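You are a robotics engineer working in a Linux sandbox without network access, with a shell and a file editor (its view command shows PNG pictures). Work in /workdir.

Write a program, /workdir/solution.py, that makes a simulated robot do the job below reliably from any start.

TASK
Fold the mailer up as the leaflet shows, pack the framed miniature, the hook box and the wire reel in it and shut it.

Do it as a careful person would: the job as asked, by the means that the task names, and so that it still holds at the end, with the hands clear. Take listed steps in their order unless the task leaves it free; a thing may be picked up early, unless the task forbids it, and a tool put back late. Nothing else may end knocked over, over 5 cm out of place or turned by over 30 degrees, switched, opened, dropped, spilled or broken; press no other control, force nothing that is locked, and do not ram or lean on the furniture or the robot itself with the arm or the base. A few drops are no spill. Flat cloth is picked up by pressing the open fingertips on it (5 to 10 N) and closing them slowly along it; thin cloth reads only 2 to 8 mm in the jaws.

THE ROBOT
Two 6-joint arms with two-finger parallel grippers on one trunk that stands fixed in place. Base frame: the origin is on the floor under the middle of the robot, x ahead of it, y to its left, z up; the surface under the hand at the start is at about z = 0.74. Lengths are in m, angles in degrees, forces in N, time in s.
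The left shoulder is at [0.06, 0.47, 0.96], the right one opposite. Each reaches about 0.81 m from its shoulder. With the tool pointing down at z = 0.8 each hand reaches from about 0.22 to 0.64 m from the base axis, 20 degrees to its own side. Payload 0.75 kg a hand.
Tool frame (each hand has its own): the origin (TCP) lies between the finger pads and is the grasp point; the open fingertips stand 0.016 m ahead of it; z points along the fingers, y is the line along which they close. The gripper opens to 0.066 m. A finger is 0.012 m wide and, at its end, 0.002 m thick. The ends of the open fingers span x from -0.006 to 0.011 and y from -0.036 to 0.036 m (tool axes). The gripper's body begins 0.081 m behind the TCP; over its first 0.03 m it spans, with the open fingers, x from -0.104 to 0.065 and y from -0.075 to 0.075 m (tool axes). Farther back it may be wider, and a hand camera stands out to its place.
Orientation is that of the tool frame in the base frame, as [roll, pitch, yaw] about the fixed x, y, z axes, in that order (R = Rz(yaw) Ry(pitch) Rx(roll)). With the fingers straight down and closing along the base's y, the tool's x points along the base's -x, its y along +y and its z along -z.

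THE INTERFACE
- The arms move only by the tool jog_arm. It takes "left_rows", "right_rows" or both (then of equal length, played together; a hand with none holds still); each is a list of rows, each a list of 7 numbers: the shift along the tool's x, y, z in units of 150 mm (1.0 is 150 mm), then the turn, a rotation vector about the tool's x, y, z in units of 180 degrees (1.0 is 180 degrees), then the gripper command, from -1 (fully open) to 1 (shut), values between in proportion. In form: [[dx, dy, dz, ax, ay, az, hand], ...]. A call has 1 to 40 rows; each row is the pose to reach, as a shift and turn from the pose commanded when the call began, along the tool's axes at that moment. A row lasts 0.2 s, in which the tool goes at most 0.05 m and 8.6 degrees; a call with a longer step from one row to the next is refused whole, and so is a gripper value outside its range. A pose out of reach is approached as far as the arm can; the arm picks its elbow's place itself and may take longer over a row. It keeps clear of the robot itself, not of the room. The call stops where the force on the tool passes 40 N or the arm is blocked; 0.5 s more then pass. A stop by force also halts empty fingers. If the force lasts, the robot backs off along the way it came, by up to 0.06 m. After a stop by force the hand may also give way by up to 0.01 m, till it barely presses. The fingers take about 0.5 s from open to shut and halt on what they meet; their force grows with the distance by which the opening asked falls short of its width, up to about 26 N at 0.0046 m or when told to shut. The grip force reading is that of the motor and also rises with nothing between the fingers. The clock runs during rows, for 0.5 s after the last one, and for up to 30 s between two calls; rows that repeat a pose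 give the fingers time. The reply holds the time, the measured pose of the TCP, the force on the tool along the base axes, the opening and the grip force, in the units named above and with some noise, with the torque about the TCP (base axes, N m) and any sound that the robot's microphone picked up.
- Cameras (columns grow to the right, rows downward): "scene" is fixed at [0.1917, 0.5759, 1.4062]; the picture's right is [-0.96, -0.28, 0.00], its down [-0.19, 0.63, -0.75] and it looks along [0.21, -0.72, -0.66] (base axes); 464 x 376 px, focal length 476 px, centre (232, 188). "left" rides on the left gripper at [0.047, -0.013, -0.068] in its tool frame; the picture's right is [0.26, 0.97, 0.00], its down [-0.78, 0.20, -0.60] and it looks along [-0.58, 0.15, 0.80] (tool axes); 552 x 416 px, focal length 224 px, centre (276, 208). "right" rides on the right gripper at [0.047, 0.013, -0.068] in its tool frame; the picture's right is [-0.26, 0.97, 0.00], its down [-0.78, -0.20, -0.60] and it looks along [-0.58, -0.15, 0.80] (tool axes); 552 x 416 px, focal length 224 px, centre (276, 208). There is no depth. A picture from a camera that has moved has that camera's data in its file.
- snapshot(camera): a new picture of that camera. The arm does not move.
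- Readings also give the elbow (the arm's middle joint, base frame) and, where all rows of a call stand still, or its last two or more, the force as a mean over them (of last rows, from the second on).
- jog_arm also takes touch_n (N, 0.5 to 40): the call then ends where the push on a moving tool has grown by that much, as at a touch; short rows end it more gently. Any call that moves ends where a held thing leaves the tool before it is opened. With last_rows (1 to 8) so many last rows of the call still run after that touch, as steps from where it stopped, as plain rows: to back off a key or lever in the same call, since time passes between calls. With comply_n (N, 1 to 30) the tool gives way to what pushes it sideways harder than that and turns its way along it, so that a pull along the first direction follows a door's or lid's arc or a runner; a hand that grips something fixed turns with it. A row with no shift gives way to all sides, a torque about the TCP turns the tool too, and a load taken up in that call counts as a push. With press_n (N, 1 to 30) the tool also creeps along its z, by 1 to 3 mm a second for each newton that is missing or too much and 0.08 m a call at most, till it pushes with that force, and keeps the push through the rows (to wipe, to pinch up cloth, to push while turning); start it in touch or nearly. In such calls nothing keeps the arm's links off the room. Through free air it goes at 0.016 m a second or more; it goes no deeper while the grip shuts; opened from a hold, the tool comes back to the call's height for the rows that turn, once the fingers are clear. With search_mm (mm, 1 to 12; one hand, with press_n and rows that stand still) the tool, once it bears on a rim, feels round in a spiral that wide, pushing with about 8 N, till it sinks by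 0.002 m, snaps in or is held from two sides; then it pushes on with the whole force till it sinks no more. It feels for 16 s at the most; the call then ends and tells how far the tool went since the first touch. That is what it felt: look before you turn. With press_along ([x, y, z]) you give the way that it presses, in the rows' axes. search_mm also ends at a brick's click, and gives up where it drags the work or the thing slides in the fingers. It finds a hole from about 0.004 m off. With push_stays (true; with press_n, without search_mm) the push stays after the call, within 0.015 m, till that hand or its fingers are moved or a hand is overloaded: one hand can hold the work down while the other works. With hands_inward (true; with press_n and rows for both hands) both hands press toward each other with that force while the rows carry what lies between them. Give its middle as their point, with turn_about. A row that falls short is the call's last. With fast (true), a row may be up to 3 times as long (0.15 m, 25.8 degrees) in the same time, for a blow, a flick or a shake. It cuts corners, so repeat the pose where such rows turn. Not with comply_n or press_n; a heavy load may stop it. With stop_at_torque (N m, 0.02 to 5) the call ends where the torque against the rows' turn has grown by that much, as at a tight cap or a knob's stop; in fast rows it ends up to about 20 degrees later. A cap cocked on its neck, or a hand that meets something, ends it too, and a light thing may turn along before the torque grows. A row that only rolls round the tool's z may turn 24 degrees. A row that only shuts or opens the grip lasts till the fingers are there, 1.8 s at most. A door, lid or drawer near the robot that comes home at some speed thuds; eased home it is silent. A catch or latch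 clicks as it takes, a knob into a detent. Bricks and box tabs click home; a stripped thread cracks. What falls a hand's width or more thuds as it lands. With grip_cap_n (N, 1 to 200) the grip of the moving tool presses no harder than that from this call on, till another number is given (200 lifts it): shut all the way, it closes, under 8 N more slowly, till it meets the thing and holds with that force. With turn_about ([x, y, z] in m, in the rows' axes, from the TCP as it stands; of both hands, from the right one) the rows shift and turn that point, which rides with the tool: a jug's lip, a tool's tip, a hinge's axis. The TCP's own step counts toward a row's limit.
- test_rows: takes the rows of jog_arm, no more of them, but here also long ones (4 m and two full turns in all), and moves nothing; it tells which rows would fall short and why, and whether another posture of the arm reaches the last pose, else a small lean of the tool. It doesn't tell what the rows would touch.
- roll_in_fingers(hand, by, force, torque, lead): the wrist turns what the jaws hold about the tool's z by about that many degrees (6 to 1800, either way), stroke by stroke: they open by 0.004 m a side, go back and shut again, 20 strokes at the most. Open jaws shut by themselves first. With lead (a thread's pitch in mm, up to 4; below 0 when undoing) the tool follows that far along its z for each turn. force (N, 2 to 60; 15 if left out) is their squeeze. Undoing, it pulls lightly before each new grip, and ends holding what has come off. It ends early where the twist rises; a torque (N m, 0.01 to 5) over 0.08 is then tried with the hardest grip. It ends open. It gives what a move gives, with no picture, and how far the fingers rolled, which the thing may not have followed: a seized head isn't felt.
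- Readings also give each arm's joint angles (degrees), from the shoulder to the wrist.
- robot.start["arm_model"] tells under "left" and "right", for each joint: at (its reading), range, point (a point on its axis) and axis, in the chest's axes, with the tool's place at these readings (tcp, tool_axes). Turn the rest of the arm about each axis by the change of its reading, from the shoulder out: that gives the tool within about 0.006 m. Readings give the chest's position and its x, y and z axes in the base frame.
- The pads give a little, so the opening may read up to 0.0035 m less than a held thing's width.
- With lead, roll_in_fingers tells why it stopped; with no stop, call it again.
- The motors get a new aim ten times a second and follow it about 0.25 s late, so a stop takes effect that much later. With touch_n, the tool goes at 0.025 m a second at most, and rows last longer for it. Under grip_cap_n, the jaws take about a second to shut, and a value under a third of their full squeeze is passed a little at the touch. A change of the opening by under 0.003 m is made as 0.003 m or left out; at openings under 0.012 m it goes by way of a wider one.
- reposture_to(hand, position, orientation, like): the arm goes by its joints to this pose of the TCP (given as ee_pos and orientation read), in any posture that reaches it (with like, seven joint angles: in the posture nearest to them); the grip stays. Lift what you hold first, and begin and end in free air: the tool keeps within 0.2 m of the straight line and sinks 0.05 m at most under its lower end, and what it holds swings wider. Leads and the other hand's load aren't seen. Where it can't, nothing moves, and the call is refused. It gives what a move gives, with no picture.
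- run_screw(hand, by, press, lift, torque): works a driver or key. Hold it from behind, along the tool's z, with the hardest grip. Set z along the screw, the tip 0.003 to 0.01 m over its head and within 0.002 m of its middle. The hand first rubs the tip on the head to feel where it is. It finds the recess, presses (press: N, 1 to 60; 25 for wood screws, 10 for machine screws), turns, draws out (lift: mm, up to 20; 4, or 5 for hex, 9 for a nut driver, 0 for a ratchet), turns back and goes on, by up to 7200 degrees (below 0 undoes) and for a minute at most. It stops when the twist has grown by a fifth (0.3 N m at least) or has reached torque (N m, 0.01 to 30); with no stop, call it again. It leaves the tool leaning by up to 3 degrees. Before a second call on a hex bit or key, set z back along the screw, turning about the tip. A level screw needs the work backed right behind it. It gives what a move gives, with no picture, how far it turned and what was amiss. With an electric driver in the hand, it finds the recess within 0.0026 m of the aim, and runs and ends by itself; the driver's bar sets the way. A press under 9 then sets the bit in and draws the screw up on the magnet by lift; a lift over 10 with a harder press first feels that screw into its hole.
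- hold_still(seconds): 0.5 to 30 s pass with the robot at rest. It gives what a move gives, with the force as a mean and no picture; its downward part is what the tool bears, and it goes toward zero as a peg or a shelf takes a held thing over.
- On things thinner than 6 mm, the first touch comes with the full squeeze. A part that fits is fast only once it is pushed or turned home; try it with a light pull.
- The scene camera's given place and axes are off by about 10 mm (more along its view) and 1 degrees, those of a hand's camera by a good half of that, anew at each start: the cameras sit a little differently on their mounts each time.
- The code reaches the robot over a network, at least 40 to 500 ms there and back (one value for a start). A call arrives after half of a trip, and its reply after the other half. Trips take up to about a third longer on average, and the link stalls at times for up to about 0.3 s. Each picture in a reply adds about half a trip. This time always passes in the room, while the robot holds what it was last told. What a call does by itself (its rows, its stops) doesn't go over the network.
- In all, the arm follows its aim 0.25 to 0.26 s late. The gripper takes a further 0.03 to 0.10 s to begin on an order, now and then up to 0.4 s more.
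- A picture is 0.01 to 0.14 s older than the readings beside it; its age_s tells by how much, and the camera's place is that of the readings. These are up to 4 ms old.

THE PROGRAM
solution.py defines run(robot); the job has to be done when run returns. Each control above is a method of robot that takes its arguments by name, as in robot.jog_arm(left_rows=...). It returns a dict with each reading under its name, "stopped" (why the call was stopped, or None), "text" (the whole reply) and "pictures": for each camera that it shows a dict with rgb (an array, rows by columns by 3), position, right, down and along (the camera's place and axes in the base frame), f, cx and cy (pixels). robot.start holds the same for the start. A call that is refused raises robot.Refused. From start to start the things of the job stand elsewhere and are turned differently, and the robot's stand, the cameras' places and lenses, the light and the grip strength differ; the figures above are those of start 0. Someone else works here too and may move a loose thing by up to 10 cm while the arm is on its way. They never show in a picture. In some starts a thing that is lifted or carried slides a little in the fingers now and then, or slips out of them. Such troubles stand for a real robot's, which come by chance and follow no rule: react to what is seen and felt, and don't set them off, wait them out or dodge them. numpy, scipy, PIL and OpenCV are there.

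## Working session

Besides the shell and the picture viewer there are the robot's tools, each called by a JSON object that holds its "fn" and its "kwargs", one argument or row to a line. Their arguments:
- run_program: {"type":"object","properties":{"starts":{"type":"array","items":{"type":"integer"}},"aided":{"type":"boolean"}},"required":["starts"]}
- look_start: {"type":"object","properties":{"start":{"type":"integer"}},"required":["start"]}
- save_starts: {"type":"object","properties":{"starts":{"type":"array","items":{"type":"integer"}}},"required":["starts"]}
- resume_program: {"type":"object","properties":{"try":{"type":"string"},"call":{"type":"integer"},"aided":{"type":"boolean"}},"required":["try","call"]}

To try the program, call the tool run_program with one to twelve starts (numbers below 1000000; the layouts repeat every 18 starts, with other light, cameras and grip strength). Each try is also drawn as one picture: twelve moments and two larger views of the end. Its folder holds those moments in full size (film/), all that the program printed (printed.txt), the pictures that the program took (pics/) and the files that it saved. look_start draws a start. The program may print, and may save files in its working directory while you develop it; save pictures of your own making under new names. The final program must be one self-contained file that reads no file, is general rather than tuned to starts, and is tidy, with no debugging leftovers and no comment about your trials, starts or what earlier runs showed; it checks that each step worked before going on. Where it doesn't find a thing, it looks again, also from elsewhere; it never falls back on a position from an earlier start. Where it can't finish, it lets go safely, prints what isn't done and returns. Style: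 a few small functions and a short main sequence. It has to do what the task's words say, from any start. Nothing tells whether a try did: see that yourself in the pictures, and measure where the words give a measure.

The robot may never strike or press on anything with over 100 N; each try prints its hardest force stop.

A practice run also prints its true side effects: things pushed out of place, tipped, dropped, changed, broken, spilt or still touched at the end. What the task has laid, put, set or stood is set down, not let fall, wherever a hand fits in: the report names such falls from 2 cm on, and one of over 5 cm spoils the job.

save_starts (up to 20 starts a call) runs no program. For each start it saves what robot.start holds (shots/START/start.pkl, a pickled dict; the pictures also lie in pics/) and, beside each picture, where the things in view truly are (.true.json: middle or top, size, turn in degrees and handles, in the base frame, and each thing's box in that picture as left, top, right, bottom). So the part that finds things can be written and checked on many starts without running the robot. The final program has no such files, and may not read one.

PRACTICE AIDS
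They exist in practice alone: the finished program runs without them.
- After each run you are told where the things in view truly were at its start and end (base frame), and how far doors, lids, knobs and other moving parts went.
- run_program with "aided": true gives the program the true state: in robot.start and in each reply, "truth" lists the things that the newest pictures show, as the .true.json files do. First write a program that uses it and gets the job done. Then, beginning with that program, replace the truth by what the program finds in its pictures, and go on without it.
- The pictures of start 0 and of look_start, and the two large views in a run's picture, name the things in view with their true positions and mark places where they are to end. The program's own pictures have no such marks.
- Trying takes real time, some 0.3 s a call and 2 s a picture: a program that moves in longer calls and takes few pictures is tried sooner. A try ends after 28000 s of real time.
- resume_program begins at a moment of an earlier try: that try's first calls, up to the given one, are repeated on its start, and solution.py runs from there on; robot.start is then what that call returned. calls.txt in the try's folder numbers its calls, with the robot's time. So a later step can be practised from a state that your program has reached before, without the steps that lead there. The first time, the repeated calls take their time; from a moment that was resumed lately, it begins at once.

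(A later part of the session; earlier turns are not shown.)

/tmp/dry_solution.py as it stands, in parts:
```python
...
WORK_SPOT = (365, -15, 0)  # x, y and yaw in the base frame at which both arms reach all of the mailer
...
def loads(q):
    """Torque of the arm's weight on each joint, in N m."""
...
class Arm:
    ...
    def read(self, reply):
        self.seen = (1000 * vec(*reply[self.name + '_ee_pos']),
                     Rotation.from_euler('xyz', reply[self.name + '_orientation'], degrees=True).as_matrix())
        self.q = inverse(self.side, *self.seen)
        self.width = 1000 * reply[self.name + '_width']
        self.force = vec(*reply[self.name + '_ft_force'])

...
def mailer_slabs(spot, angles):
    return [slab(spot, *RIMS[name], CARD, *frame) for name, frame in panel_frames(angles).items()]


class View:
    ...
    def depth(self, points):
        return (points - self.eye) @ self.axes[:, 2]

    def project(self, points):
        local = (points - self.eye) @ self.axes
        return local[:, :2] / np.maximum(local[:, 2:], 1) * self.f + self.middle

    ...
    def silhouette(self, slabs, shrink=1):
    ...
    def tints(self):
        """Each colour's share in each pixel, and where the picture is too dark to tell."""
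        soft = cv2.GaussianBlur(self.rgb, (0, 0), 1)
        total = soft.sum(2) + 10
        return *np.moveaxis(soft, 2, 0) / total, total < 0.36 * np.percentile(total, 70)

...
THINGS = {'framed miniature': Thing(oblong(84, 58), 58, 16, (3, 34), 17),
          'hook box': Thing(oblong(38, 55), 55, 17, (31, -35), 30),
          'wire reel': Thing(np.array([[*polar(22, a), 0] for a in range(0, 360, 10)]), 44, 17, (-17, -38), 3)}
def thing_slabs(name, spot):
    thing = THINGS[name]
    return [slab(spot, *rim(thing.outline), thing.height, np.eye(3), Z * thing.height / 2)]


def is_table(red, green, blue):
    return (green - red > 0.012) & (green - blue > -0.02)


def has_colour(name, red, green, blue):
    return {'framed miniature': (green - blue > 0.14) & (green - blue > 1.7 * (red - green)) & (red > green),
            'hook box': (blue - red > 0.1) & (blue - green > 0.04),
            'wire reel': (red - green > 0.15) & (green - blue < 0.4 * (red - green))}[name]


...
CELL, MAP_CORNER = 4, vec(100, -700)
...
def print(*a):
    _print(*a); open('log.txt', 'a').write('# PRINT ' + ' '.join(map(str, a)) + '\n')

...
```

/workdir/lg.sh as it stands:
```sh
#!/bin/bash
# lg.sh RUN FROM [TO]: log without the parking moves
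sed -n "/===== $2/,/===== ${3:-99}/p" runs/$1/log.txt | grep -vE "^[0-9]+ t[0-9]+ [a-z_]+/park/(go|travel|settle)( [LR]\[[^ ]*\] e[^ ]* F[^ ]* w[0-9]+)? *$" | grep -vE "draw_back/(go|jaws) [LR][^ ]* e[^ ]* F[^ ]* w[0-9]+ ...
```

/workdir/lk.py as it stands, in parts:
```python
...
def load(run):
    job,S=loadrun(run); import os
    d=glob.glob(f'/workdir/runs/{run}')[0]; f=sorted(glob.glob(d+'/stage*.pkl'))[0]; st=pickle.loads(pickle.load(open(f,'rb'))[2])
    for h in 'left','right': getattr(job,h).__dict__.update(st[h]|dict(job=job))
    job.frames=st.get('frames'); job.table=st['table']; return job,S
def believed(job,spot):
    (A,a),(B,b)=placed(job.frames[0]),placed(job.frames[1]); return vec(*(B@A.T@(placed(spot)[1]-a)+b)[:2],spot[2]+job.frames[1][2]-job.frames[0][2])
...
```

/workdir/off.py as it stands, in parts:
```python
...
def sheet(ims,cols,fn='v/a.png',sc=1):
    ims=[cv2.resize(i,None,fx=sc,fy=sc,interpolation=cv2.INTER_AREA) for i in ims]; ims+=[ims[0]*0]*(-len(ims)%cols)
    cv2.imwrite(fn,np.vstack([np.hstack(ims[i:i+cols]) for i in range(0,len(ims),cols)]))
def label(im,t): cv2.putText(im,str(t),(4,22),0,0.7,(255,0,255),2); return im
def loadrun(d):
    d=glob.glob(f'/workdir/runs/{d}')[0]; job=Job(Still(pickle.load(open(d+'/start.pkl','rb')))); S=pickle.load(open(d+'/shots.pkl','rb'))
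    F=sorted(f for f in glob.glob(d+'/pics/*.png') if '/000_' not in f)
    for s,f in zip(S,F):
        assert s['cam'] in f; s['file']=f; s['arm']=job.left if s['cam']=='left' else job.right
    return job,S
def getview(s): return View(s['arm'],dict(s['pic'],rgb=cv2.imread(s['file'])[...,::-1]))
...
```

```bash
cd /workdir && for n in 0 4 9 14 15 16 17; do echo "== $n"; ./lg.sh 058_start$n 6 7 | grep -E 'pinch/go|steer_back|heard|F\[[^]]*,(1[4-9]|2[0-9])\] w[89]|PRINT' | grep -v wait | cut -c1-130; done
```

```text
== 0
354 pinch/go R[59,-101,37] e[1,-1,-1] F[1,2,2] w37 M[3,-1,0,4,3]
357 steer_back_wall/go R[31,-100,30] e[0,0,0] F[1,2,3] w2 back=85 M[3,0,-1,3,1]
384 roll_wall/go L[-2,99,25] e[0,0,5] F[-1,0,22] w9 !heard: click, click Lt=81 Li=100
388 roll_wall/go L[-3,101,25] e[-1,1,0] F[0,-2,14] w9 
418 recover/go L[-3,98,25] e[0,1,0] F[0,-1,14] w9 
421 roll_wall/go R[-2,-101,23] e[0,-1,4] F[-2,-3,23] w9 !heard: click, click Rt=81 Ri=100
== 4
== 9
354 pinch/go R[58,-99,36] e[0,1,-2] F[1,0,2] w37 M[4,4,1,4,3]
357 steer_back_wall/go R[29,-99,30] e[-1,1,-1] F[1,1,3] w2 back=86 M[3,4,0,2,0]
386 roll_wall/go L[-5,103,12] e[-3,4,-8] F[0,-1,11] w9 !heard: click, click Lt=83 Li=97 M[3,7,0,1,0]
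388 roll_wall/go L[-3,101,12] e[-1,1,0] F[-7,6,15] w9 M[4,5,0,1,0]
389 roll_wall/jaws L[-3,101,12] e[-1,1,0] F[-6,7,15] w9 
390 roll_wall/go L[-3,101,12] e[-1,1,0] F[-2,2,16] w9 
420 recover/go L[-4,98,11] e[0,1,-1] F[1,-2,14] w9 
423 roll_wall/go R[-4,-102,15] e[-2,-2,-5] F[2,4,8] w9 !heard: click, click Ri=99 Rt=82
== 14
426 pinch/go R[58,-101,34] e[-1,-1,-4] F[3,0,1] w37 M[2,4,1,4,3]
429 steer_back_wall/go R[31,-101,32] e[0,-1,2] F[3,2,-1] w2 back=85
458 roll_wall/go L[-1,103,15] e[1,3,-5] F[1,-3,15] w9 M[3,7,2,4,1]
464 roll_wall/go L[-1,106,15] e[1,6,-5] F[-2,4,22] w9 M[3,10,1,4,1]
470 roll_wall/go L[-2,106,9] e[0,6,-11] F[2,-6,17] w9 Lt=70 M[3,10,1,4,1]
515 roll_wall/go R[-1,-102,22] e[1,-2,2] F[2,1,20] w9 Ri=109 Rt=71
521 roll_wall/go R[-5,-102,15] e[-3,-2,-5] F[4,4,18] w9 Ri=109 Rt=71 M[1,3,2,1,0]
# PRINT 6 TROUBLE the right side wall did not lock
558 crease_wall_top/go R[-2,-175,55] e[0,0,0] F[1,0,1] w0 !heard: click, click 
579 roll_wall/go R[0,-105,21] e[2,-5,1] F[2,-1,20] w9 
585 roll_wall/go R[-2,-105,18] e[0,-6,-2] F[5,1,17] w9 
# PRINT 6 TROUBLE the right side wall did not lock
640 roll_wall/go R[-1,-103,23] e[1,-3,3] F[3,-1,18] w9 
667 press_wall_top/go R[1,-100,68] e[1,0,2] F[2,0,17] w0 !heard: click, click Ri=99 Rt=80 back=89
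== 15
465 pinch/go R[58,-101,38] e[0,-1,0] F[1,1,2] w37 M[5,0,0,3,2]
468 steer_back_wall/go R[30,-100,30] e[0,0,0] F[0,1,3] w2 back=87
497 roll_wall/go L[-3,100,18] e[-1,0,-2] F[0,-2,15] w9 !heard: click, click Lt=82 Li=98 M[6,1,-1,1,0]
501 roll_wall/go L[-3,100,16] e[-1,1,-1] F[-1,1,16] w9 
537 roll_wall/go R[-1,-100,26] e[1,0,6] F[-4,-3,25] w9 !heard: click, click Rt=80 Ri=100 Ro=90
== 16
359 pinch/go R[59,-100,38] e[-1,0,0] F[1,0,2] w37 M[-2,4,1,4,2]
362 steer_back_wall/go R[30,-103,31] e[-1,-3,0] F[1,0,2] w2 back=87 M[1,2,-1,3,1]
389 roll_wall/go L[-3,99,27] e[-1,0,7] F[-5,6,26] w9 
395 roll_wall/go L[-2,99,24] e[0,-1,4] F[1,0,25] w9 !heard: click, click Lt=81 Li=100
399 roll_wall/go L[-4,101,21] e[-2,1,-1] F[-1,-1,17] w9 
430 roll_wall/go R[-6,-102,13] e[-4,-2,-7] F[2,5,9] w9 !heard: click, click Ri=98 Rt=82
432 roll_wall/go R[-4,-102,11] e[-2,-2,-2] F[-6,-6,17] w9 
433 roll_wall/jaws R[-3,-101,11] e[-1,-1,-2] F[-6,-4,14] w9 
== 17
356 pinch/go R[58,-101,36] e[-1,-1,-2] F[0,0,2] w37 M[-4,1,1,4,3]
359 steer_back_wall/go R[31,-102,29] e[0,-2,-1] F[1,0,4] w2 back=86 M[-4,1,0,3,1]
388 roll_wall/go L[-4,101,16] e[-2,1,-4] F[2,-6,15] w9 !heard: click, click Lt=80 Li=100
392 roll_wall/go L[-4,101,14] e[-2,1,0] F[0,-2,15] w9 
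422 recover/go L[6,101,12] e[-1,2,-3] F[3,-5,14] w9 Ri=101
425 roll_wall/go R[-3,-99,17] e[-1,0,-3] F[3,5,12] w9 !heard: click, click Ri=100 Rt=81
429 roll_wall/go R[-3,-99,17] e[-1,1,0] F[2,1,15] w9 
```

```bash
cd /workdir && grep -A8 'def hold_side_wall' runs/055_start0/solution.py runs/056_start6/solution.py; grep -E '^(59[0-9]|6[0-5][0-9]) |^# ' runs/055_start0/log.txt | sed -n '/===== 8/,$p' | grep -vE 'park/|draw_back' | cut -c1-170 | head -40; grep -E 'state' runs/055_start0/log.txt | tail -2
```

```text
runs/055_start0/solution.py:def hold_side_wall(arm):
runs/055_start0/solution.py-    pinch(arm, vec(-22, arm.side * WALL_Y, 48), arm.hand(0, 24), 9.5, 10)
runs/055_start0/solution.py-
runs/055_start0/solution.py-
runs/055_start0/solution.py-def press_wall_top(arm):
runs/055_start0/solution.py-    p = vec(0, arm.side * (WALL_Y + 0.5), WALL_HEIGHT)
runs/055_start0/solution.py-    R = arm.hand(40, arm.lean_to_reach(p, 40, 10, 90 * arm.side), 90 * arm.side)
runs/055_start0/solution.py-    arm.travel(p - 60 * R[:, 2], R, 0)
runs/055_start0/solution.py-    arm.go((p + 10 * Z,))
--
runs/056_start6/solution.py:def hold_side_wall(arm):
runs/056_start6/solution.py-    pinch(arm, vec(-22, arm.side * WALL_Y, 48), arm.hand(0, 24), 9.5, 10)
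runs/056_start6/solution.py-
runs/056_start6/solution.py-
runs/056_start6/solution.py-def press_wall_top(arm):
runs/056_start6/solution.py-    p = vec(0, arm.side * (WALL_Y + 0.5), WALL_HEIGHT)
runs/056_start6/solution.py-    R = arm.hand(45, arm.lean_to_reach(p, 45, 10))
runs/056_start6/solution.py-    arm.travel(p - 60 * R[:, 2], R, 0)
runs/056_start6/solution.py-    arm.go((p + 10 * Z,))
# ===== 8 fold the lid wings and the tuck flap
613 t1152 look/look/snap 
# look err [-0.  -0.7  0.7] Ro 90/0 
614 t1154 hold_side_wall/pinch/travel L[-47,100,103] e[0,0,-2] F[0,5,0] w44 
615 t1157 hold_side_wall/pinch/go L[-19,103,37] e[0,3,-4] F[0,2,2] w44 
616 t1158 hold_side_wall/pinch/jaws L[-18,103,37] e[1,3,-4] F[0,1,2] w17 
617 t1159 hold_side_wall/pinch/jaws L[-17,103,37] e[1,3,-4] F[0,1,2] w9 
618 t1160 hold_side_wall/pinch/go L[-17,103,36] e[2,3,-4] F[0,-1,12] w9 
620 t1161 look/look/snap 
# look err [-0.2  0.4  0.6] 
621 t1166 crease_tuck/pinch/travel R[54,-129,227] e[0,0,-2] F[-6,-1,0] w37 
622 t1168 crease_tuck/pinch/go R[55,-65,200] e[1,-1,-2] F[-6,-2,0] w37 
623 t1169 crease_tuck/pinch/jaws R[56,-65,200] e[2,-1,-2] F[-5,-1,0] w10 lid=2
624 t1170 crease_tuck/pinch/jaws R[56,-65,200] e[2,-1,-2] F[-5,-2,1] w2 
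625 t1174 bend/crease_tuck/go R[22,-67,163] e[1,-3,0] F[-4,-2,4] w2 lid=4 tuck=98 M[-1,-3,-1,1,0] F[2,31,0,11,0] H[-24,-38,-92,11,0] W[18,-42,97,11,0]
626 t1179 bend/crease_tuck/wait L[-20,99,36] e[0,2,-5] F[-1,1,12] w9 R[22,-67,163] e[1,-3,0] F[-3,-1,4] w2 
627 t1181 bend/crease_tuck/go R[26,-66,176] e[0,-1,-10] F[-1,-1,-3] w6 tuck=76 M[1,-4,0,3,1] F[3,31,1,13,1] H[-21,-39,-91,14,1] W[21,-41,98,13,1]
634 t1190 look/look/snap 
# look err [ 0.2 -0.1  0.2] tuck 70/78 
636 t1192 look/look/snap 
# look err [ 0.1 -0.1  0.3] 
637 t1194 bend/fold_wing/travel R[74,-193,167] e[-1,0,-3] F[-7,0,0] w0 
638 t1196 bend/fold_wing/go R[75,-123,97] e[0,0,-3] F[-5,-2,1] w0 
639 t1201 fold_wing/over_bend/go R[33,-60,93] e[-5,-1,-7] F[-4,-2,2] w0 Rw=156 tuck=75
640 t1208 fold_wing/over_bend/wait L[-18,100,36] e[0,3,-5] F[-1,0,12] w9 R[33,-60,93] e[-5,0,-7] F[-2,0,1] w0 
641 t1210 fold_wing/over_bend/go R[19,-104,97] e[-1,1,-2] F[-5,-1,2] w0 Rw=92
647 t1217 look/look/snap 
# look err [-0.5  1.1  0.6] 
654 t1227 look/look/snap 
# look err [-0.2  0.7 -0.1] 
655 t1229 hold_side_wall/pinch/travel R[-47,-99,103] e[0,1,-2] F[-2,-4,1] w44 
656 t1232 hold_side_wall/pinch/go R[-18,-98,41] e[1,1,0] F[-4,-3,4] w44 back=88 lid=-0 tuck=75
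657 t1232 hold_side_wall/pinch/jaws R[-17,-98,41] e[2,1,0] F[-3,-3,4] w17 Rfe=85
658 t1234 hold_side_wall/pinch/jaws R[-16,-98,41] e[3,2,0] F[-3,-2,1] w2 Rfe=90 M[5,0,-1,2,1] F[8,34,0,12,1] H[-18,-36,-92,13,1] W[24,-40,97,12,1]
# PRINT 8 TROUBLE no card between the fingers
# look err [-0.4 -0.6 -0.2] Rfe 78/90 
# look err [0.1 0.5 0.6] 
# PRINT 8 TROUBLE no card between the fingers
# state Lo=90 Lt=81 Li=98 Lbe=90 Rbe=88 Lfe=90 back=87 front=88 Rfe=78 spot [350.6  -6.9  15.3] cpu 6
# state Lo=90 Lt=81 Li=98 Lbe=90 Rbe=88 Lfe=90 back=87 front=88 Rfe=78 lid=-1 spot [350.6  -6.9  15.3] cpu 1
```

```bash
cd /workdir && cat > v/maps.py <<'E'
exec(open('/workdir/off.py').read())
ims=[]
for run in sys.argv[1:]:
    st=pickle.loads(pickle.load(open(f'/workdir/runs/{run}/stage1.pkl','rb'))[2]); T=st['table']
    im=cv2.resize(cv2.cvtColor(T*200,cv2.COLOR_GRAY2BGR),None,fx=2,fy=2,interpolation=0)
    for spot,c in ((st['spot'],(0,0,255)),(WORK_SPOT,(0,160,0))):
        for p,_,_ in mailer_slabs(spot,{}): cv2.polylines(im,[np.int32((p[:,:2]-MAP_CORNER)/CELL*2)[:,::-1].copy()],True,c,1)
    for n,s in st['things'].items(): cv2.polylines(im,[np.int32((thing_slabs(n,s)[0][0][:,:2]-MAP_CORNER)/CELL*2)[:,::-1].copy()],True,(255,0,0),1)
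    ims.append(label(im[::-1,::-1].copy(),run)); print(run,st['things'])
sheet(ims,2)
E
python3 v/maps.py 058_start{0,9,14,15,16,17}
```

```text
058_start0 {'framed miniature': array([504.7, 210.2,  31.6]), 'hook box': array([ 550.7, -312.8,  -57.7]), 'wire reel': array([ 460.8, -296.5,   26.5])}
058_start9 {'framed miniature': array([409.2, 225.3,  -7.9]), 'hook box': array([ 579.7, -318.2,  -53.8]), 'wire reel': array([ 493.5, -302.9,   54.8])}
058_start14 {'framed miniature': array([709.8, 255.7,  76.2]), 'hook box': array([ 397.9, -452.9,   18.5]), 'wire reel': array([ 562.5, -396.9,   -0.7])}
058_start15 {'framed miniature': array([480.4,  96.9,  58.8]), 'hook box': array([ 382.3, -425.8,   79.3]), 'wire reel': array([ 486. , -363.8,   87.6])}
058_start16 {'framed miniature': array([600.7, 254.4, 173.9]), 'hook box': array([ 519.2, -299. ,  198.8]), 'wire reel': array([ 619.4, -377. ,   97.1])}
058_start17 {'hook box': array([ 683.7, -396.6,   70.5]), 'wire reel': array([ 649.2, -298.3,   22.6])}
```

View /workdir/v/a.png

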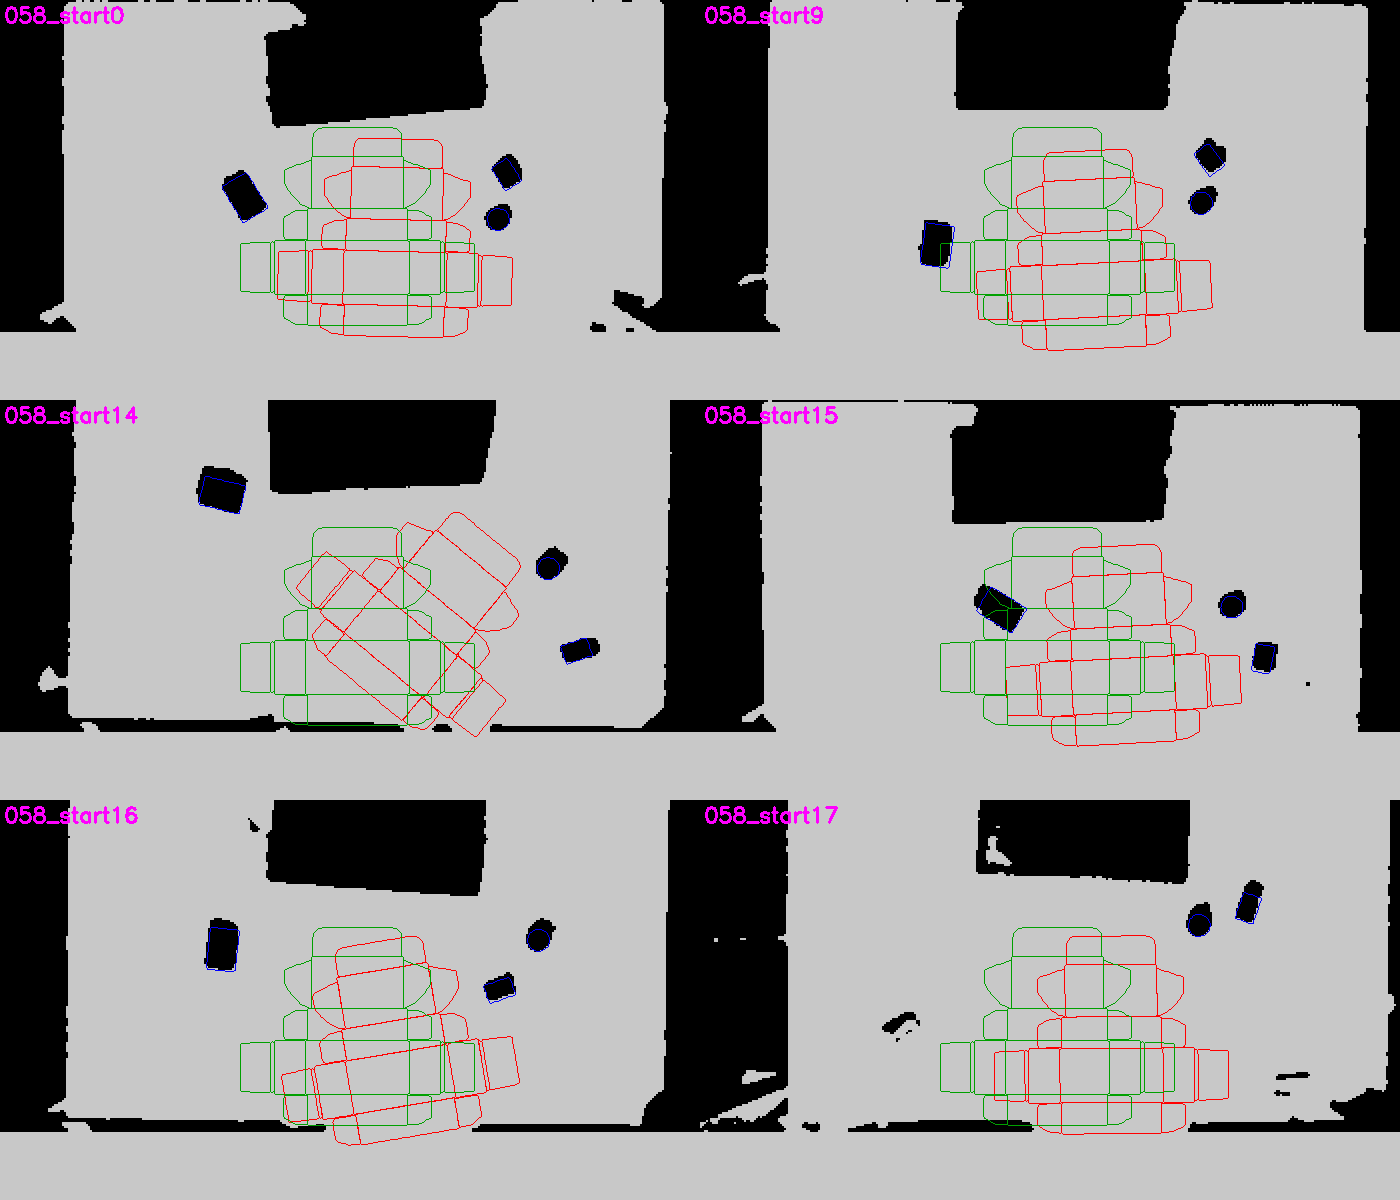

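```bash
cd /workdir && ./lg.sh 058_start17 7 8 | grep snap | head -8; ./lg.sh 058_start16 7 8 | cut -c1-140 | head -40; python3 - <<'E'
exec(open('/workdir/lk.py').read().split("if __name__")[0])
ims=[]
for run,ns in (('058_start17',None),('058_start0',(445,505)),('058_start16',None)):
    job,S=load(run)
    if ns is None: ns=[s['n'] for s in S if ('hover' in s['who'] or 'search_thing' in s['who'])][:2]
    for s in S:
        if s['n'] in ns:
            v=getview(s); *t,dark=v.tints(); im=v.rgb[...,::-1].astype('u1').copy(); m=np.uint8(has_colour('framed miniature',*t)&~dark)
            cv2.drawContours(im,cv2.findContours(m,cv2.RETR_LIST,cv2.CHAIN_APPROX_NONE)[0],-1,(255,0,255),1); ims.append(label(im,f"{run} {s['n']}"))
sheet(ims,2)
E
```

```text
447 search_thing/snap 
450 overview/snap 
453 overview/snap 
456 overview/snap 
459 overview/snap 
464 peek_in_box/snap 
467 peek_in_box/snap 
473 search_thing/snap 
# ===== 7 pack the things
450 look/snap 
# look err [-0.1 -1.  -0.1] 
452 hover/go L[215,367,92] e[-2,1,-4] F[-9,3,0] w66 
454 hover/snap 
455 drag_thing/go L[214,366,22] e[-3,1,-7] F[0,0,2] w16 
456 drag_thing/go L[215,366,12] e[-3,1,-4] F[3,1,9] w16 
457 drag_thing/go L[143,349,84] e[-1,0,-2] F[0,0,-2] w66 F[140,356,-4,8,0]
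458 withdraw/go L[11,347,128] e[1,2,-2] F[3,-2,-1] w66 
462 look/snap 
# look err [-0.  -0.8 -0.1] 
464 hover/go L[142,348,94] e[-2,-1,-2] F[-5,2,1] w66 
466 hover/snap 
467 drag_thing/go L[143,351,25] e[-3,0,-3] F[0,-1,1] w16 
468 drag_thing/go L[143,351,12] e[-3,1,-4] F[0,-1,8] w16 
469 drag_thing/go L[72,333,85] e[-1,-1,-1] F[1,0,-3] w66 F[72,344,5,8,0]
470 withdraw/go L[9,348,129] e[-1,3,-1] F[4,-1,-2] w66 
474 look/snap 
# look err [-0.  -0.8 -0.1] 
476 hover/go L[70,334,94] e[-3,1,-2] F[-4,2,0] w66 
478 hover/snap 
479 drag_thing/go L[73,342,24] e[-5,3,-4] F[-2,1,2] w16 
480 drag_thing/go L[75,341,13] e[-3,2,-3] F[1,-1,9] w16 
481 drag_thing/go L[11,304,85] e[0,-1,-1] F[1,-1,-2] w66 F[-1,313,43,8,0]
482 withdraw/go L[7,345,127] e[-3,0,-3] F[3,-3,-2] w66 
487 look/snap 
# look err [ 0.1 -0.8 -0.1] 
489 hover/go L[11,305,97] e[1,-1,1] F[-3,3,0] w66 
491 hover/snap 
495 search_thing/snap 
498 withdraw/go L[10,343,130] e[-1,-2,0] F[0,0,1] w66 
502 look/snap 
# look err [ 0.2 -1.  -0.1] 
504 hover/go L[4,311,96] e[0,1,0] F[-3,3,0] w66 
506 hover/snap 
507 drag_thing/go L[3,310,28] e[-1,1,0] F[1,0,1] w16 
508 drag_thing/go L[1,311,13] e[-3,3,-3] F[0,1,5] w16 
509 drag_thing/go L[75,337,85] e[0,1,-1] F[0,0,-3] w66 F[64,338,43,8,0]
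510 withdraw/go L[10,347,131] e[0,2,1] F[4,-3,-1] w66 
515 look/snap 
```

View /workdir/v/a.png

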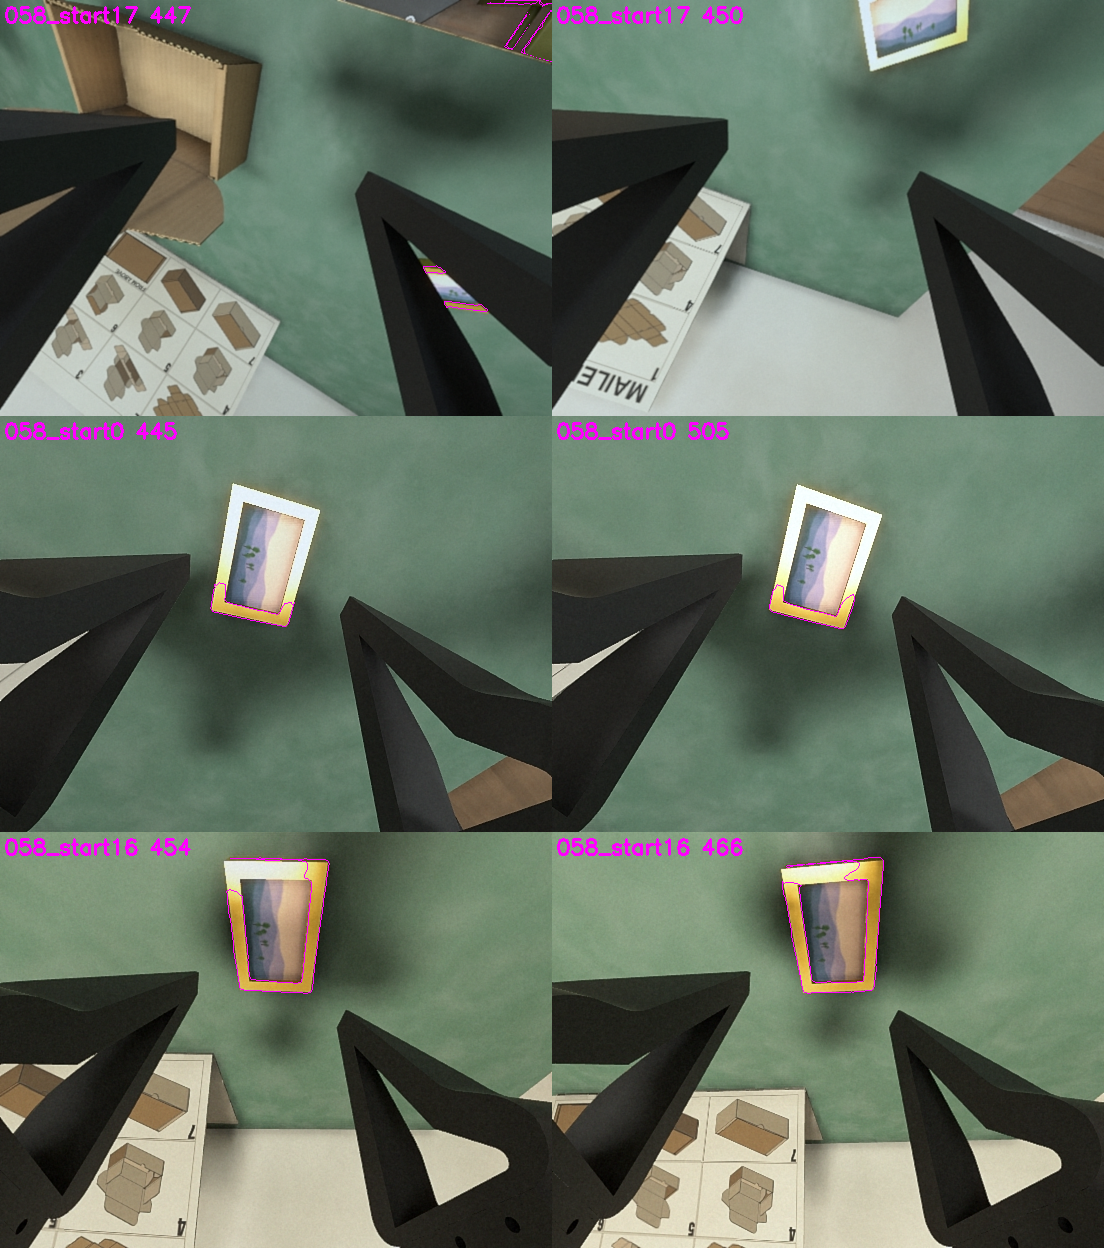

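```bash
cd /workdir && ./lg.sh 058_start14 1 3 | cut -c1-190 | head -70
```

```text
# ===== 1 bring the blank within reach
116 look/snap 
# look err [ 1.4  0.  -0. ] 
118 press/go R[0,-1,14] e[0,-1,-1] F[0,1,1] w66 
119 press/go R[0,-1,3] e[0,-1,0] F[0,-1,12] w66 
120 slide_to/go R[-64,47,3] e[16,1,0] F[3,-8,10] w66 M[-72,36,7,1,0]
# state spot [380. -15.   0.] cpu 0
# ===== 2 fold the back ears
126 look/snap 
129 look/snap 
# look err [ 1.5 -0.5 -0.1] 
131 press/go R[-1,-27,13] e[1,-2,-2] F[1,-1,2] w0 
132 press/go R[-2,-25,4] e[0,0,1] F[0,2,20] w0 M[-4,4,1,1,0]
134 look/snap 
# look err [ 0.6  0.5 -0.5] 
136 lift_flap/go L[78,122,11] e[-1,0,-4] F[0,0,2] w66 
137 lift_flap/go L[78,116,5] e[-1,1,-1] F[-11,8,9] w66 
138 lift_flap/go L[78,117,5] e[-1,1,-2] F[5,0,12] w66 
139 lift_flap/go L[77,116,5] e[-1,1,-1] F[-3,9,4] w66 
140 lift_flap/go L[79,114,9] e[1,-1,3] F[-1,7,-2] w66 Lbe=5
141 lift_flap/go L[78,105,34] e[-1,1,-3] F[3,6,0] w66 Lbe=35 M[-2,1,0,1,0]
142 lift_flap/wait R[-1,-28,3] e[0,-1,0] F[1,-1,22] w0 Lbe=36
143 lift_flap/go L[76,131,20] e[1,3,-1] F[-9,0,2] w66 Lbe=16
144 fold_back_ear/go L[73,113,20] e[-1,1,-2] F[3,0,-2] w66 
145 over_bend/go L[81,55,22] e[2,2,0] F[-7,2,3] w30 Lbe=154
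146 over_bend/wait L[81,55,21] e[2,1,0] F[-6,2,2] w30 R[-1,-28,3] e[0,-1,0] F[0,0,22] w0 
147 over_bend/go L[75,86,46] e[-1,3,-2] F[10,-1,-2] w61 Lbe=92
151 look/snap 
# look err [-0.7  0.5 -0.3] 
155 look/snap 
# look err [-0.5 -0.8 -0.2] 
157 press/go L[-5,24,12] e[-3,-1,-3] F[-1,1,3] w0 
158 press/go L[-3,25,2] e[-1,0,-1] F[5,-1,20] w0 
160 look/snap 
163 look/snap 
# look err [0.4 0.1 0. ] 
165 lift_flap/go R[80,-123,12] e[0,-1,-1] F[-1,0,2] w66 
166 lift_flap/go R[80,-118,5] e[0,-3,0] F[-1,-15,10] w66 
167 lift_flap/go R[80,-119,5] e[0,-3,0] F[-1,-2,15] w65 
168 lift_flap/go R[80,-118,6] e[0,-2,0] F[1,-12,7] w66 
169 lift_flap/go R[81,-115,7] e[1,0,2] F[1,-12,-1] w66 M[-3,5,2,1,0]
170 lift_flap/go R[82,-107,33] e[2,-3,-3] F[1,-8,0] w66 Rbe=33
171 lift_flap/wait L[-4,26,2] e[-2,2,-1] F[0,2,21] w0 
172 lift_flap/go R[79,-127,19] e[-1,0,-2] F[0,4,-4] w66 !right hand out of reach, approached as far as the arm can: row 12 (row 12: the arm can't take that pose from this
173 go/settle 
# PRINT the right arm does not reach
180 look/snap 
183 look/snap 
# look err [ 1.1  1.  -0.2] Rbe 7/14 
185 lift_flap/go R[79,-124,12] e[-1,-2,-1] F[-1,0,2] w66 
186 lift_flap/go R[80,-115,6] e[0,0,0] F[0,-10,8] w66 
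187 lift_flap/go R[80,-116,5] e[0,0,0] F[0,4,12] w65 
188 lift_flap/go R[80,-115,6] e[0,1,1] F[1,-8,3] w66 
189 lift_flap/go R[81,-114,6] e[1,1,1] F[2,-9,0] w66 
190 lift_flap/go R[79,-102,35] e[-1,2,-1] F[0,-2,-3] w66 Rbe=48
191 lift_flap/wait L[-4,23,2] e[-2,3,-1] F[0,1,22] w0 Rbe=50
192 lift_flap/go R[79,-128,18] e[-1,-1,-2] F[0,4,-4] w66 !right hand out of reach, approached as far as the arm can: row 12 (row 12: the arm can't take that pose from thi
193 go/settle 
# PRINT the right arm does not reach
200 look/snap 
203 look/snap 
# look err [ 1.1 -0.   0. ] Rbe 12/25 
205 fold_back_ear/go R[80,-114,20] e[0,-2,-1] F[-2,-6,5] w66 
206 over_bend/go R[81,-54,21] e[1,-1,-1] F[0,-6,2] w30 Rbe=159
207 over_bend/wait L[-4,23,2] e[-2,2,-1] F[-1,2,22] w0 R[81,-53,21] e[1,0,0] F[0,-4,2] w30 
208 over_bend/go R[79,-84,48] e[-1,-1,-2] F[0,4,-2] w62 Rbe=95
212 look/snap 
215 look/snap 
# look err [1.5 0.4 0.1] 
# state Rbe=95 Lbe=91 spot [384.  -27.8 -33.5] cpu 3
```

```bash
cd /workdir && cat v/ev_things.py; ./lg.sh 058_start14 7 8 | cut -c1-150 | head -24
```

```text
exec(open('/workdir/lk.py').read().split("if __name__")[0])
DEBUG=[]; OUT=[]
for run in sys.argv[1:]:
    job,S=load(run)
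    for s in S:
        if not any(k in s['who'] for k in ('overview','hover','search')) and s['n']%4: continue
        v=getview(s); job.spot=s['belief'][0] if s['n']>115 else job.frames[1]
        for name in THINGS:
            t=S[-1]['spots'][name] if name not in s['spots'] else s['spots'][name]
            true=believed(job,t[:3])+(0,0,90*(name=='hook box')); sl=thing_slabs(name,true); px=v.project(sl[0][0]); m=v.silhouette(sl)
            vis=(v.depth(sl[0][0])>20).all() and (px>8).all() and (px<(544,408)).all() and v.tints()[3][m>0].mean()<.15 and np.linalg.norm(sl[0][0][0]-v.eye)<420
            sp=spot_thing(v,name); e=None if sp is None else np.r_[(sp-true)[:2],0 if name=='wire reel' else (sp[2]-true[2]+90)%180-90]
            OUT.append((run,s['n'],s['who'],name,vis,in_box(job,true),DEBUG[-1],e,np.linalg.norm(sl[0][0][0]-v.eye)))
pickle.dump(OUT,open('v/things.pkl','wb'))
# ===== 7 pack the things
678 look/snap 
# look err [-0.2 -1.9 -0.4] 
680 hover/go L[415,276,94] e[0,0,-2] F[-7,3,0] w66 
682 hover/snap 
686 search_thing/snap 
689 overview/snap 
692 withdraw/go L[9,345,129] e[-1,0,-1] F[2,-3,-1] w66 
696 look/snap 
# look err [-0.3 -1.6 -0.4] 
698 hover/go L[414,275,95] e[0,0,-1] F[-7,4,1] w66 
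700 hover/snap 
704 search_thing/snap 
707 overview/snap 
710 withdraw/go L[9,346,130] e[-1,1,0] F[2,-3,0] w66 
714 look/snap 
# look err [-0.4 -1.7 -0.4] 
716 hover/go L[415,275,94] e[0,0,-2] F[-8,4,0] w66 
718 hover/snap 
722 search_thing/snap 
725 overview/snap 
728 withdraw/go L[8,345,130] e[-2,0,0] F[2,-4,0] w66 
732 look/snap 
# look err [-0.3 -2.1 -0.5] 
```

```bash
cd /workdir && cat > v/gl.py <<'E'
exec(open('/workdir/lk.py').read().split("if __name__")[0])
ims=[]
for run in sys.argv[1:]:
    job,S=load(run); k=0
    for s in S:
        if 'framed miniature' not in s['spots'] or not any(w in s['who'] for w in ('hover','overview','search','peek')): continue
        v=getview(s); true=believed(job,s['spots']['framed miniature'][:3]); sl=thing_slabs('framed miniature',true); px=v.project(sl[0][0])
        if (v.depth(sl[0][0])>20).all() and (px>8).all() and (px<(544,408)).all() and np.linalg.norm(sl[0][0][0]-v.eye)<400:
            m=v.silhouette(sl)>0; tot=v.rgb.sum(2); *t,dark=v.tints(); tb=is_table(*t)&~dark&~m
            if dark[m].mean()>.2: continue
            c=px.mean(0); crop=cv2.getRectSubPix(v.rgb[...,::-1].astype('u1').copy(),(150,150),tuple(c.tolist())); k+=1
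            if k<=6: cv2.putText(crop,f"{run[-2:]} {np.percentile(tot[m],90):.0f} {np.percentile(tot[tb],50):.0f} {np.percentile(tot[tb],98):.0f}",(2,12),0,.45,(255,0,255),1); ims.append(crop)
sheet(ims,9)
E
python3 v/gl.py 058_start{0,2,4,9,14,15,16,17} 057_start{5,7,12} 055_start6
```

```text
Traceback (most recent call last):
  File "/workdir/v/gl.py", line 4, in <module>
    job,S=load(run); k=0
          ~~~~^^^^^
  File "<string>", line 4, in load
  File "<string>", line 30, in loadrun
AssertionError
```

View /workdir/v/a.png

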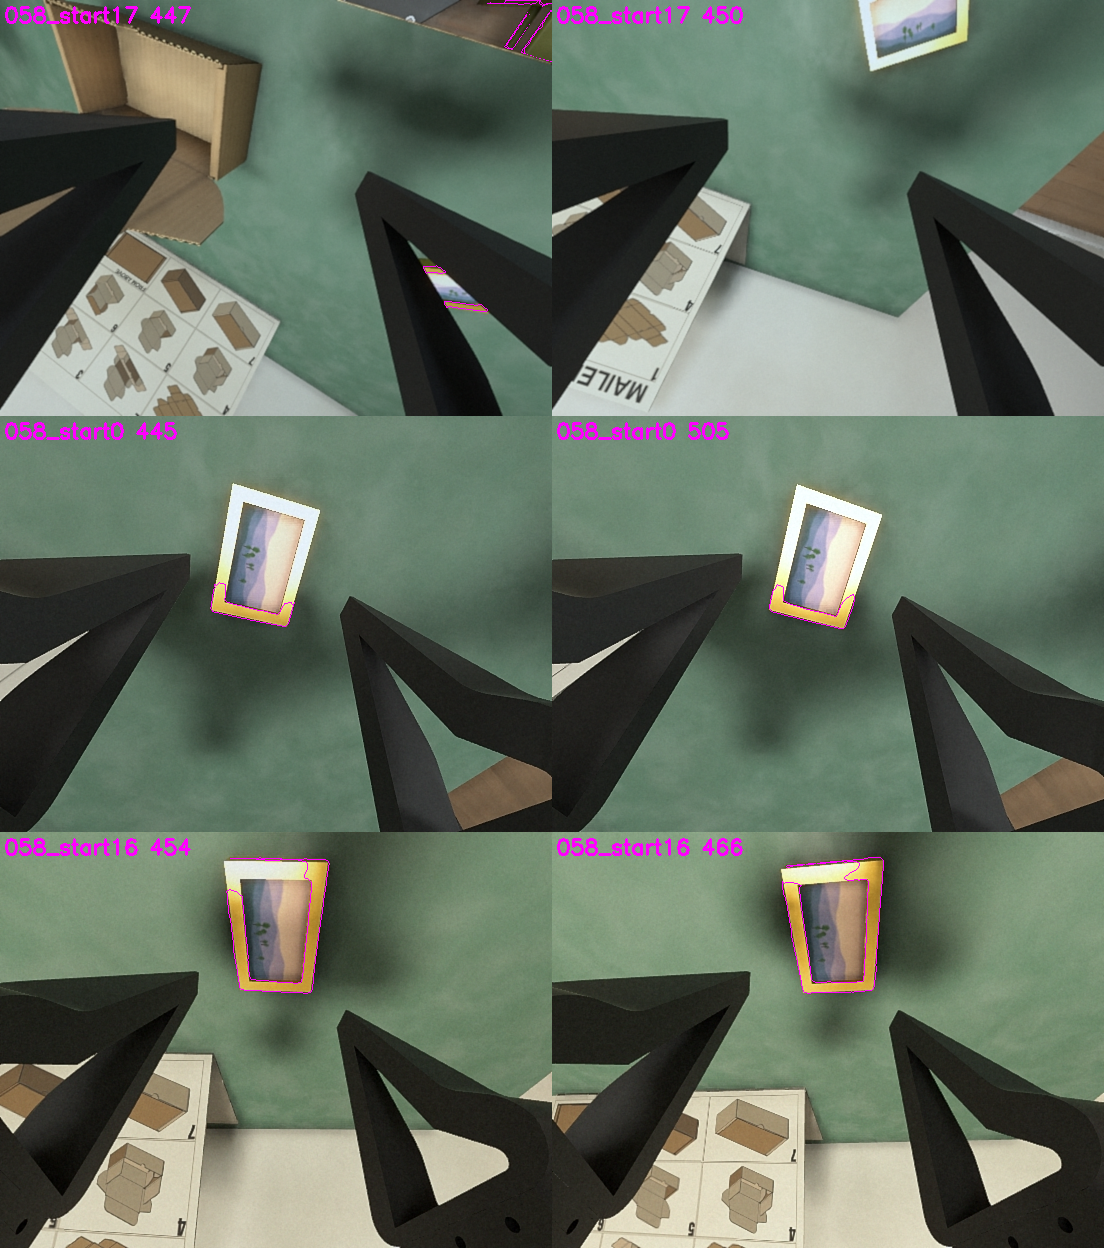

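```bash
cd /workdir && sed -i "s#F=sorted(f for f in glob.glob(d+'/pics/\*.png') if '/000_' not in f)#F=sorted((f for f in glob.glob(d+'/pics/*.png') if '/000_' not in f),key=lambda f:int(f.split('/')[-1].split('_')[0]))#" off.py && python3 v/gl.py 058_start{0,2,4,9,14,15,16,17} 057_start{5,7,12} 055_start6
```

```text
(no output)
```

View /workdir/v/a.png

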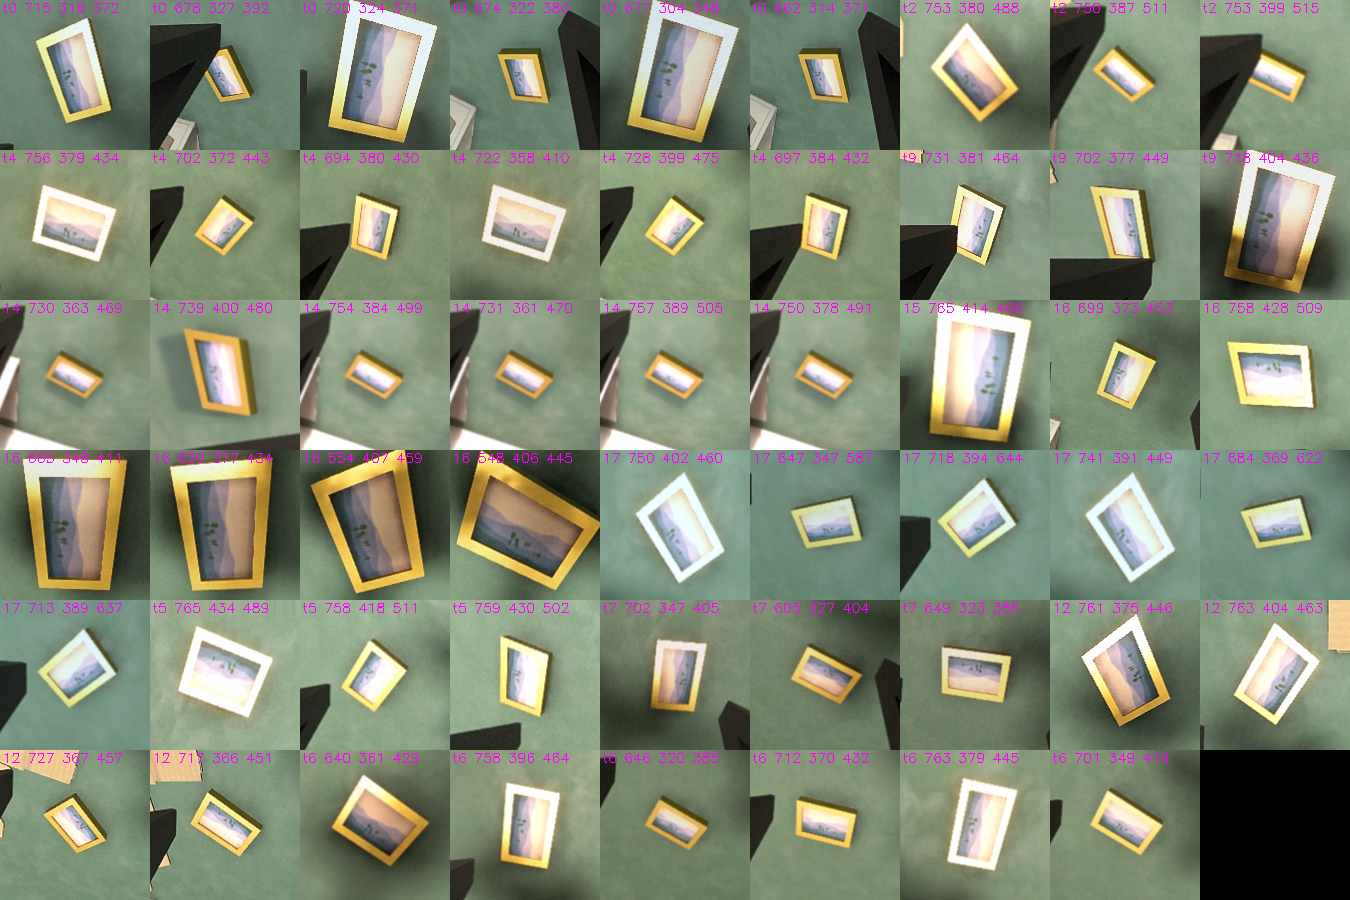

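```bash
cd /workdir && cat > v/wb.py <<'E'
exec(open('/workdir/lk.py').read().split("if __name__")[0])
np.set_printoptions(precision=3)
for run in sys.argv[1:]:
    job,S=load(run)
    for cam in 'left','right':
        T=[];C=[];W=[];Hh={n:[] for n in THINGS}
        for s in [s for s in S if s['cam']==cam][::2]:
            v=getview(s); rgb=cv2.GaussianBlur(v.rgb,(0,0),1); tot=rgb.sum(2); r,g,b=np.moveaxis(rgb,2,0)
            gm=(g>1.06*r)&(g>1.03*b)&(tot>150)
            if gm.mean()<.02: W.append(0); continue
            t=np.median(rgb[gm]/tot[gm][:,None],0); T.append(t); W.append(gm.mean())
            if 'mailer' not in s['spots']: continue
            m=cv2.erode(v.silhouette(mailer_slabs(believed(job,s['spots']['mailer'][:3]),s['angles'])),np.ones((9,9)))>0; m&=(tot>250)&(r>g)
            if m.sum()>500:
                c=rgb[m]/t; C.append(np.median(c/c.sum(1)[:,None],0))
        print(run[-3:],cam[0],'table',np.mean(T,0),np.std(T,0),'card/t',np.mean(C,0),np.std(C,0),'share min %.2f'%min(W))
E
python3 v/wb.py 058_start{0,2,4,9,14,15,16,17} 057_start{5,7,12} 055_start6
```

```text
rt0 l table [0.303 0.378 0.32 ] [0.001 0.001 0.   ] card/t [0.437 0.299 0.264] [0.004 0.001 0.005] share min 0.06
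rt0 r table [0.32  0.376 0.304] [0.001 0.001 0.001] card/t [0.436 0.299 0.265] [0.006 0.001 0.006] share min 0.07
rt2 l table [0.323 0.374 0.304] [0.001 0.001 0.001] card/t [0.425 0.303 0.272] [0.008 0.002 0.006] share min 0.09
rt2 r table [0.325 0.375 0.3  ] [0.001 0.001 0.001] card/t [0.426 0.302 0.273] [0.004 0.002 0.004] share min 0.05
rt4 l table [0.332 0.381 0.287] [0.001 0.001 0.001] card/t [0.428 0.3   0.272] [0.005 0.002 0.003] share min 0.05
rt4 r table [0.321 0.384 0.296] [0.001 0.001 0.001] card/t [0.429 0.3   0.272] [0.001 0.001 0.001] share min 0.09
rt9 l table [0.319 0.372 0.309] [0.001 0.001 0.001] card/t [0.426 0.303 0.271] [0.008 0.002 0.007] share min 0.13
rt9 r table [0.307 0.375 0.319] [0.001 0.001 0.001] card/t [0.431 0.302 0.268] [0.01  0.002 0.008] share min 0.05
t14 l table [0.32  0.367 0.314] [0.005 0.002 0.008] card/t [0.433 0.299 0.267] [0.009 0.001 0.008] share min 0.08
t14 r table [0.309 0.376 0.315] [0.001 0.001 0.001] card/t [0.439 0.296 0.266] [0.005 0.002 0.005] share min 0.08
t15 l table [0.308 0.381 0.311] [0.001 0.001 0.001] card/t [0.436 0.3   0.264] [0.009 0.002 0.009] share min 0.07
t15 r table [0.314 0.382 0.304] [0.001 0.001 0.001] card/t [0.437 0.299 0.264] [0.006 0.002 0.007] share min 0.05
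t16 l table [0.319 0.379 0.302] [0.001 0.001 0.001] card/t [0.432 0.302 0.266] [0.008 0.001 0.008] share min 0.12
t16 r table [0.325 0.379 0.296] [0.001 0.002 0.001] card/t [0.425 0.302 0.273] [0.008 0.002 0.009] share min 0.07
t17 l table [0.294 0.379 0.328] [0.001 0.001 0.001] card/t [0.431 0.3   0.269] [0.003 0.001 0.003] share min 0.07
t17 r table [0.313 0.375 0.312] [0.001 0.001 0.001] card/t [0.429 0.301 0.27 ] [0.006 0.003 0.005] share min 0.07
rt5 l table [0.32  0.376 0.304] [0.001 0.001 0.   ] card/t [0.42  0.305 0.275] [0.01  0.005 0.005] share min 0.10
rt5 r table [0.325 0.371 0.305] [0.001 0.001 0.001] card/t [0.423 0.304 0.274] [0.003 0.001 0.002] share min 0.05
rt7 l table [0.326 0.377 0.298] [0.001 0.001 0.001] card/t [0.432 0.299 0.27 ] [0.002 0.001 0.001] share min 0.06
rt7 r table [0.321 0.379 0.301] [0.001 0.001 0.001] card/t [0.431 0.299 0.27 ] [0.001 0.001 0.001] share min 0.09
t12 l table [0.317 0.377 0.306] [0.001 0.001 0.   ] card/t [0.426 0.302 0.273] [0.004 0.001 0.003] share min 0.05
t12 r table [0.302 0.379 0.32 ] [0.001 0.001 0.001] card/t [0.426 0.302 0.273] [0.001 0.001 0.001] share min 0.08
rt6 l table [0.33  0.377 0.294] [0.001 0.001 0.001] card/t [0.434 0.3   0.266] [0.008 0.001 0.008] share min 0.08
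rt6 r table [0.328 0.378 0.295] [0.001 0.001 0.001] card/t [0.433 0.301 0.267] [0.01  0.003 0.009] share min 0.09
```

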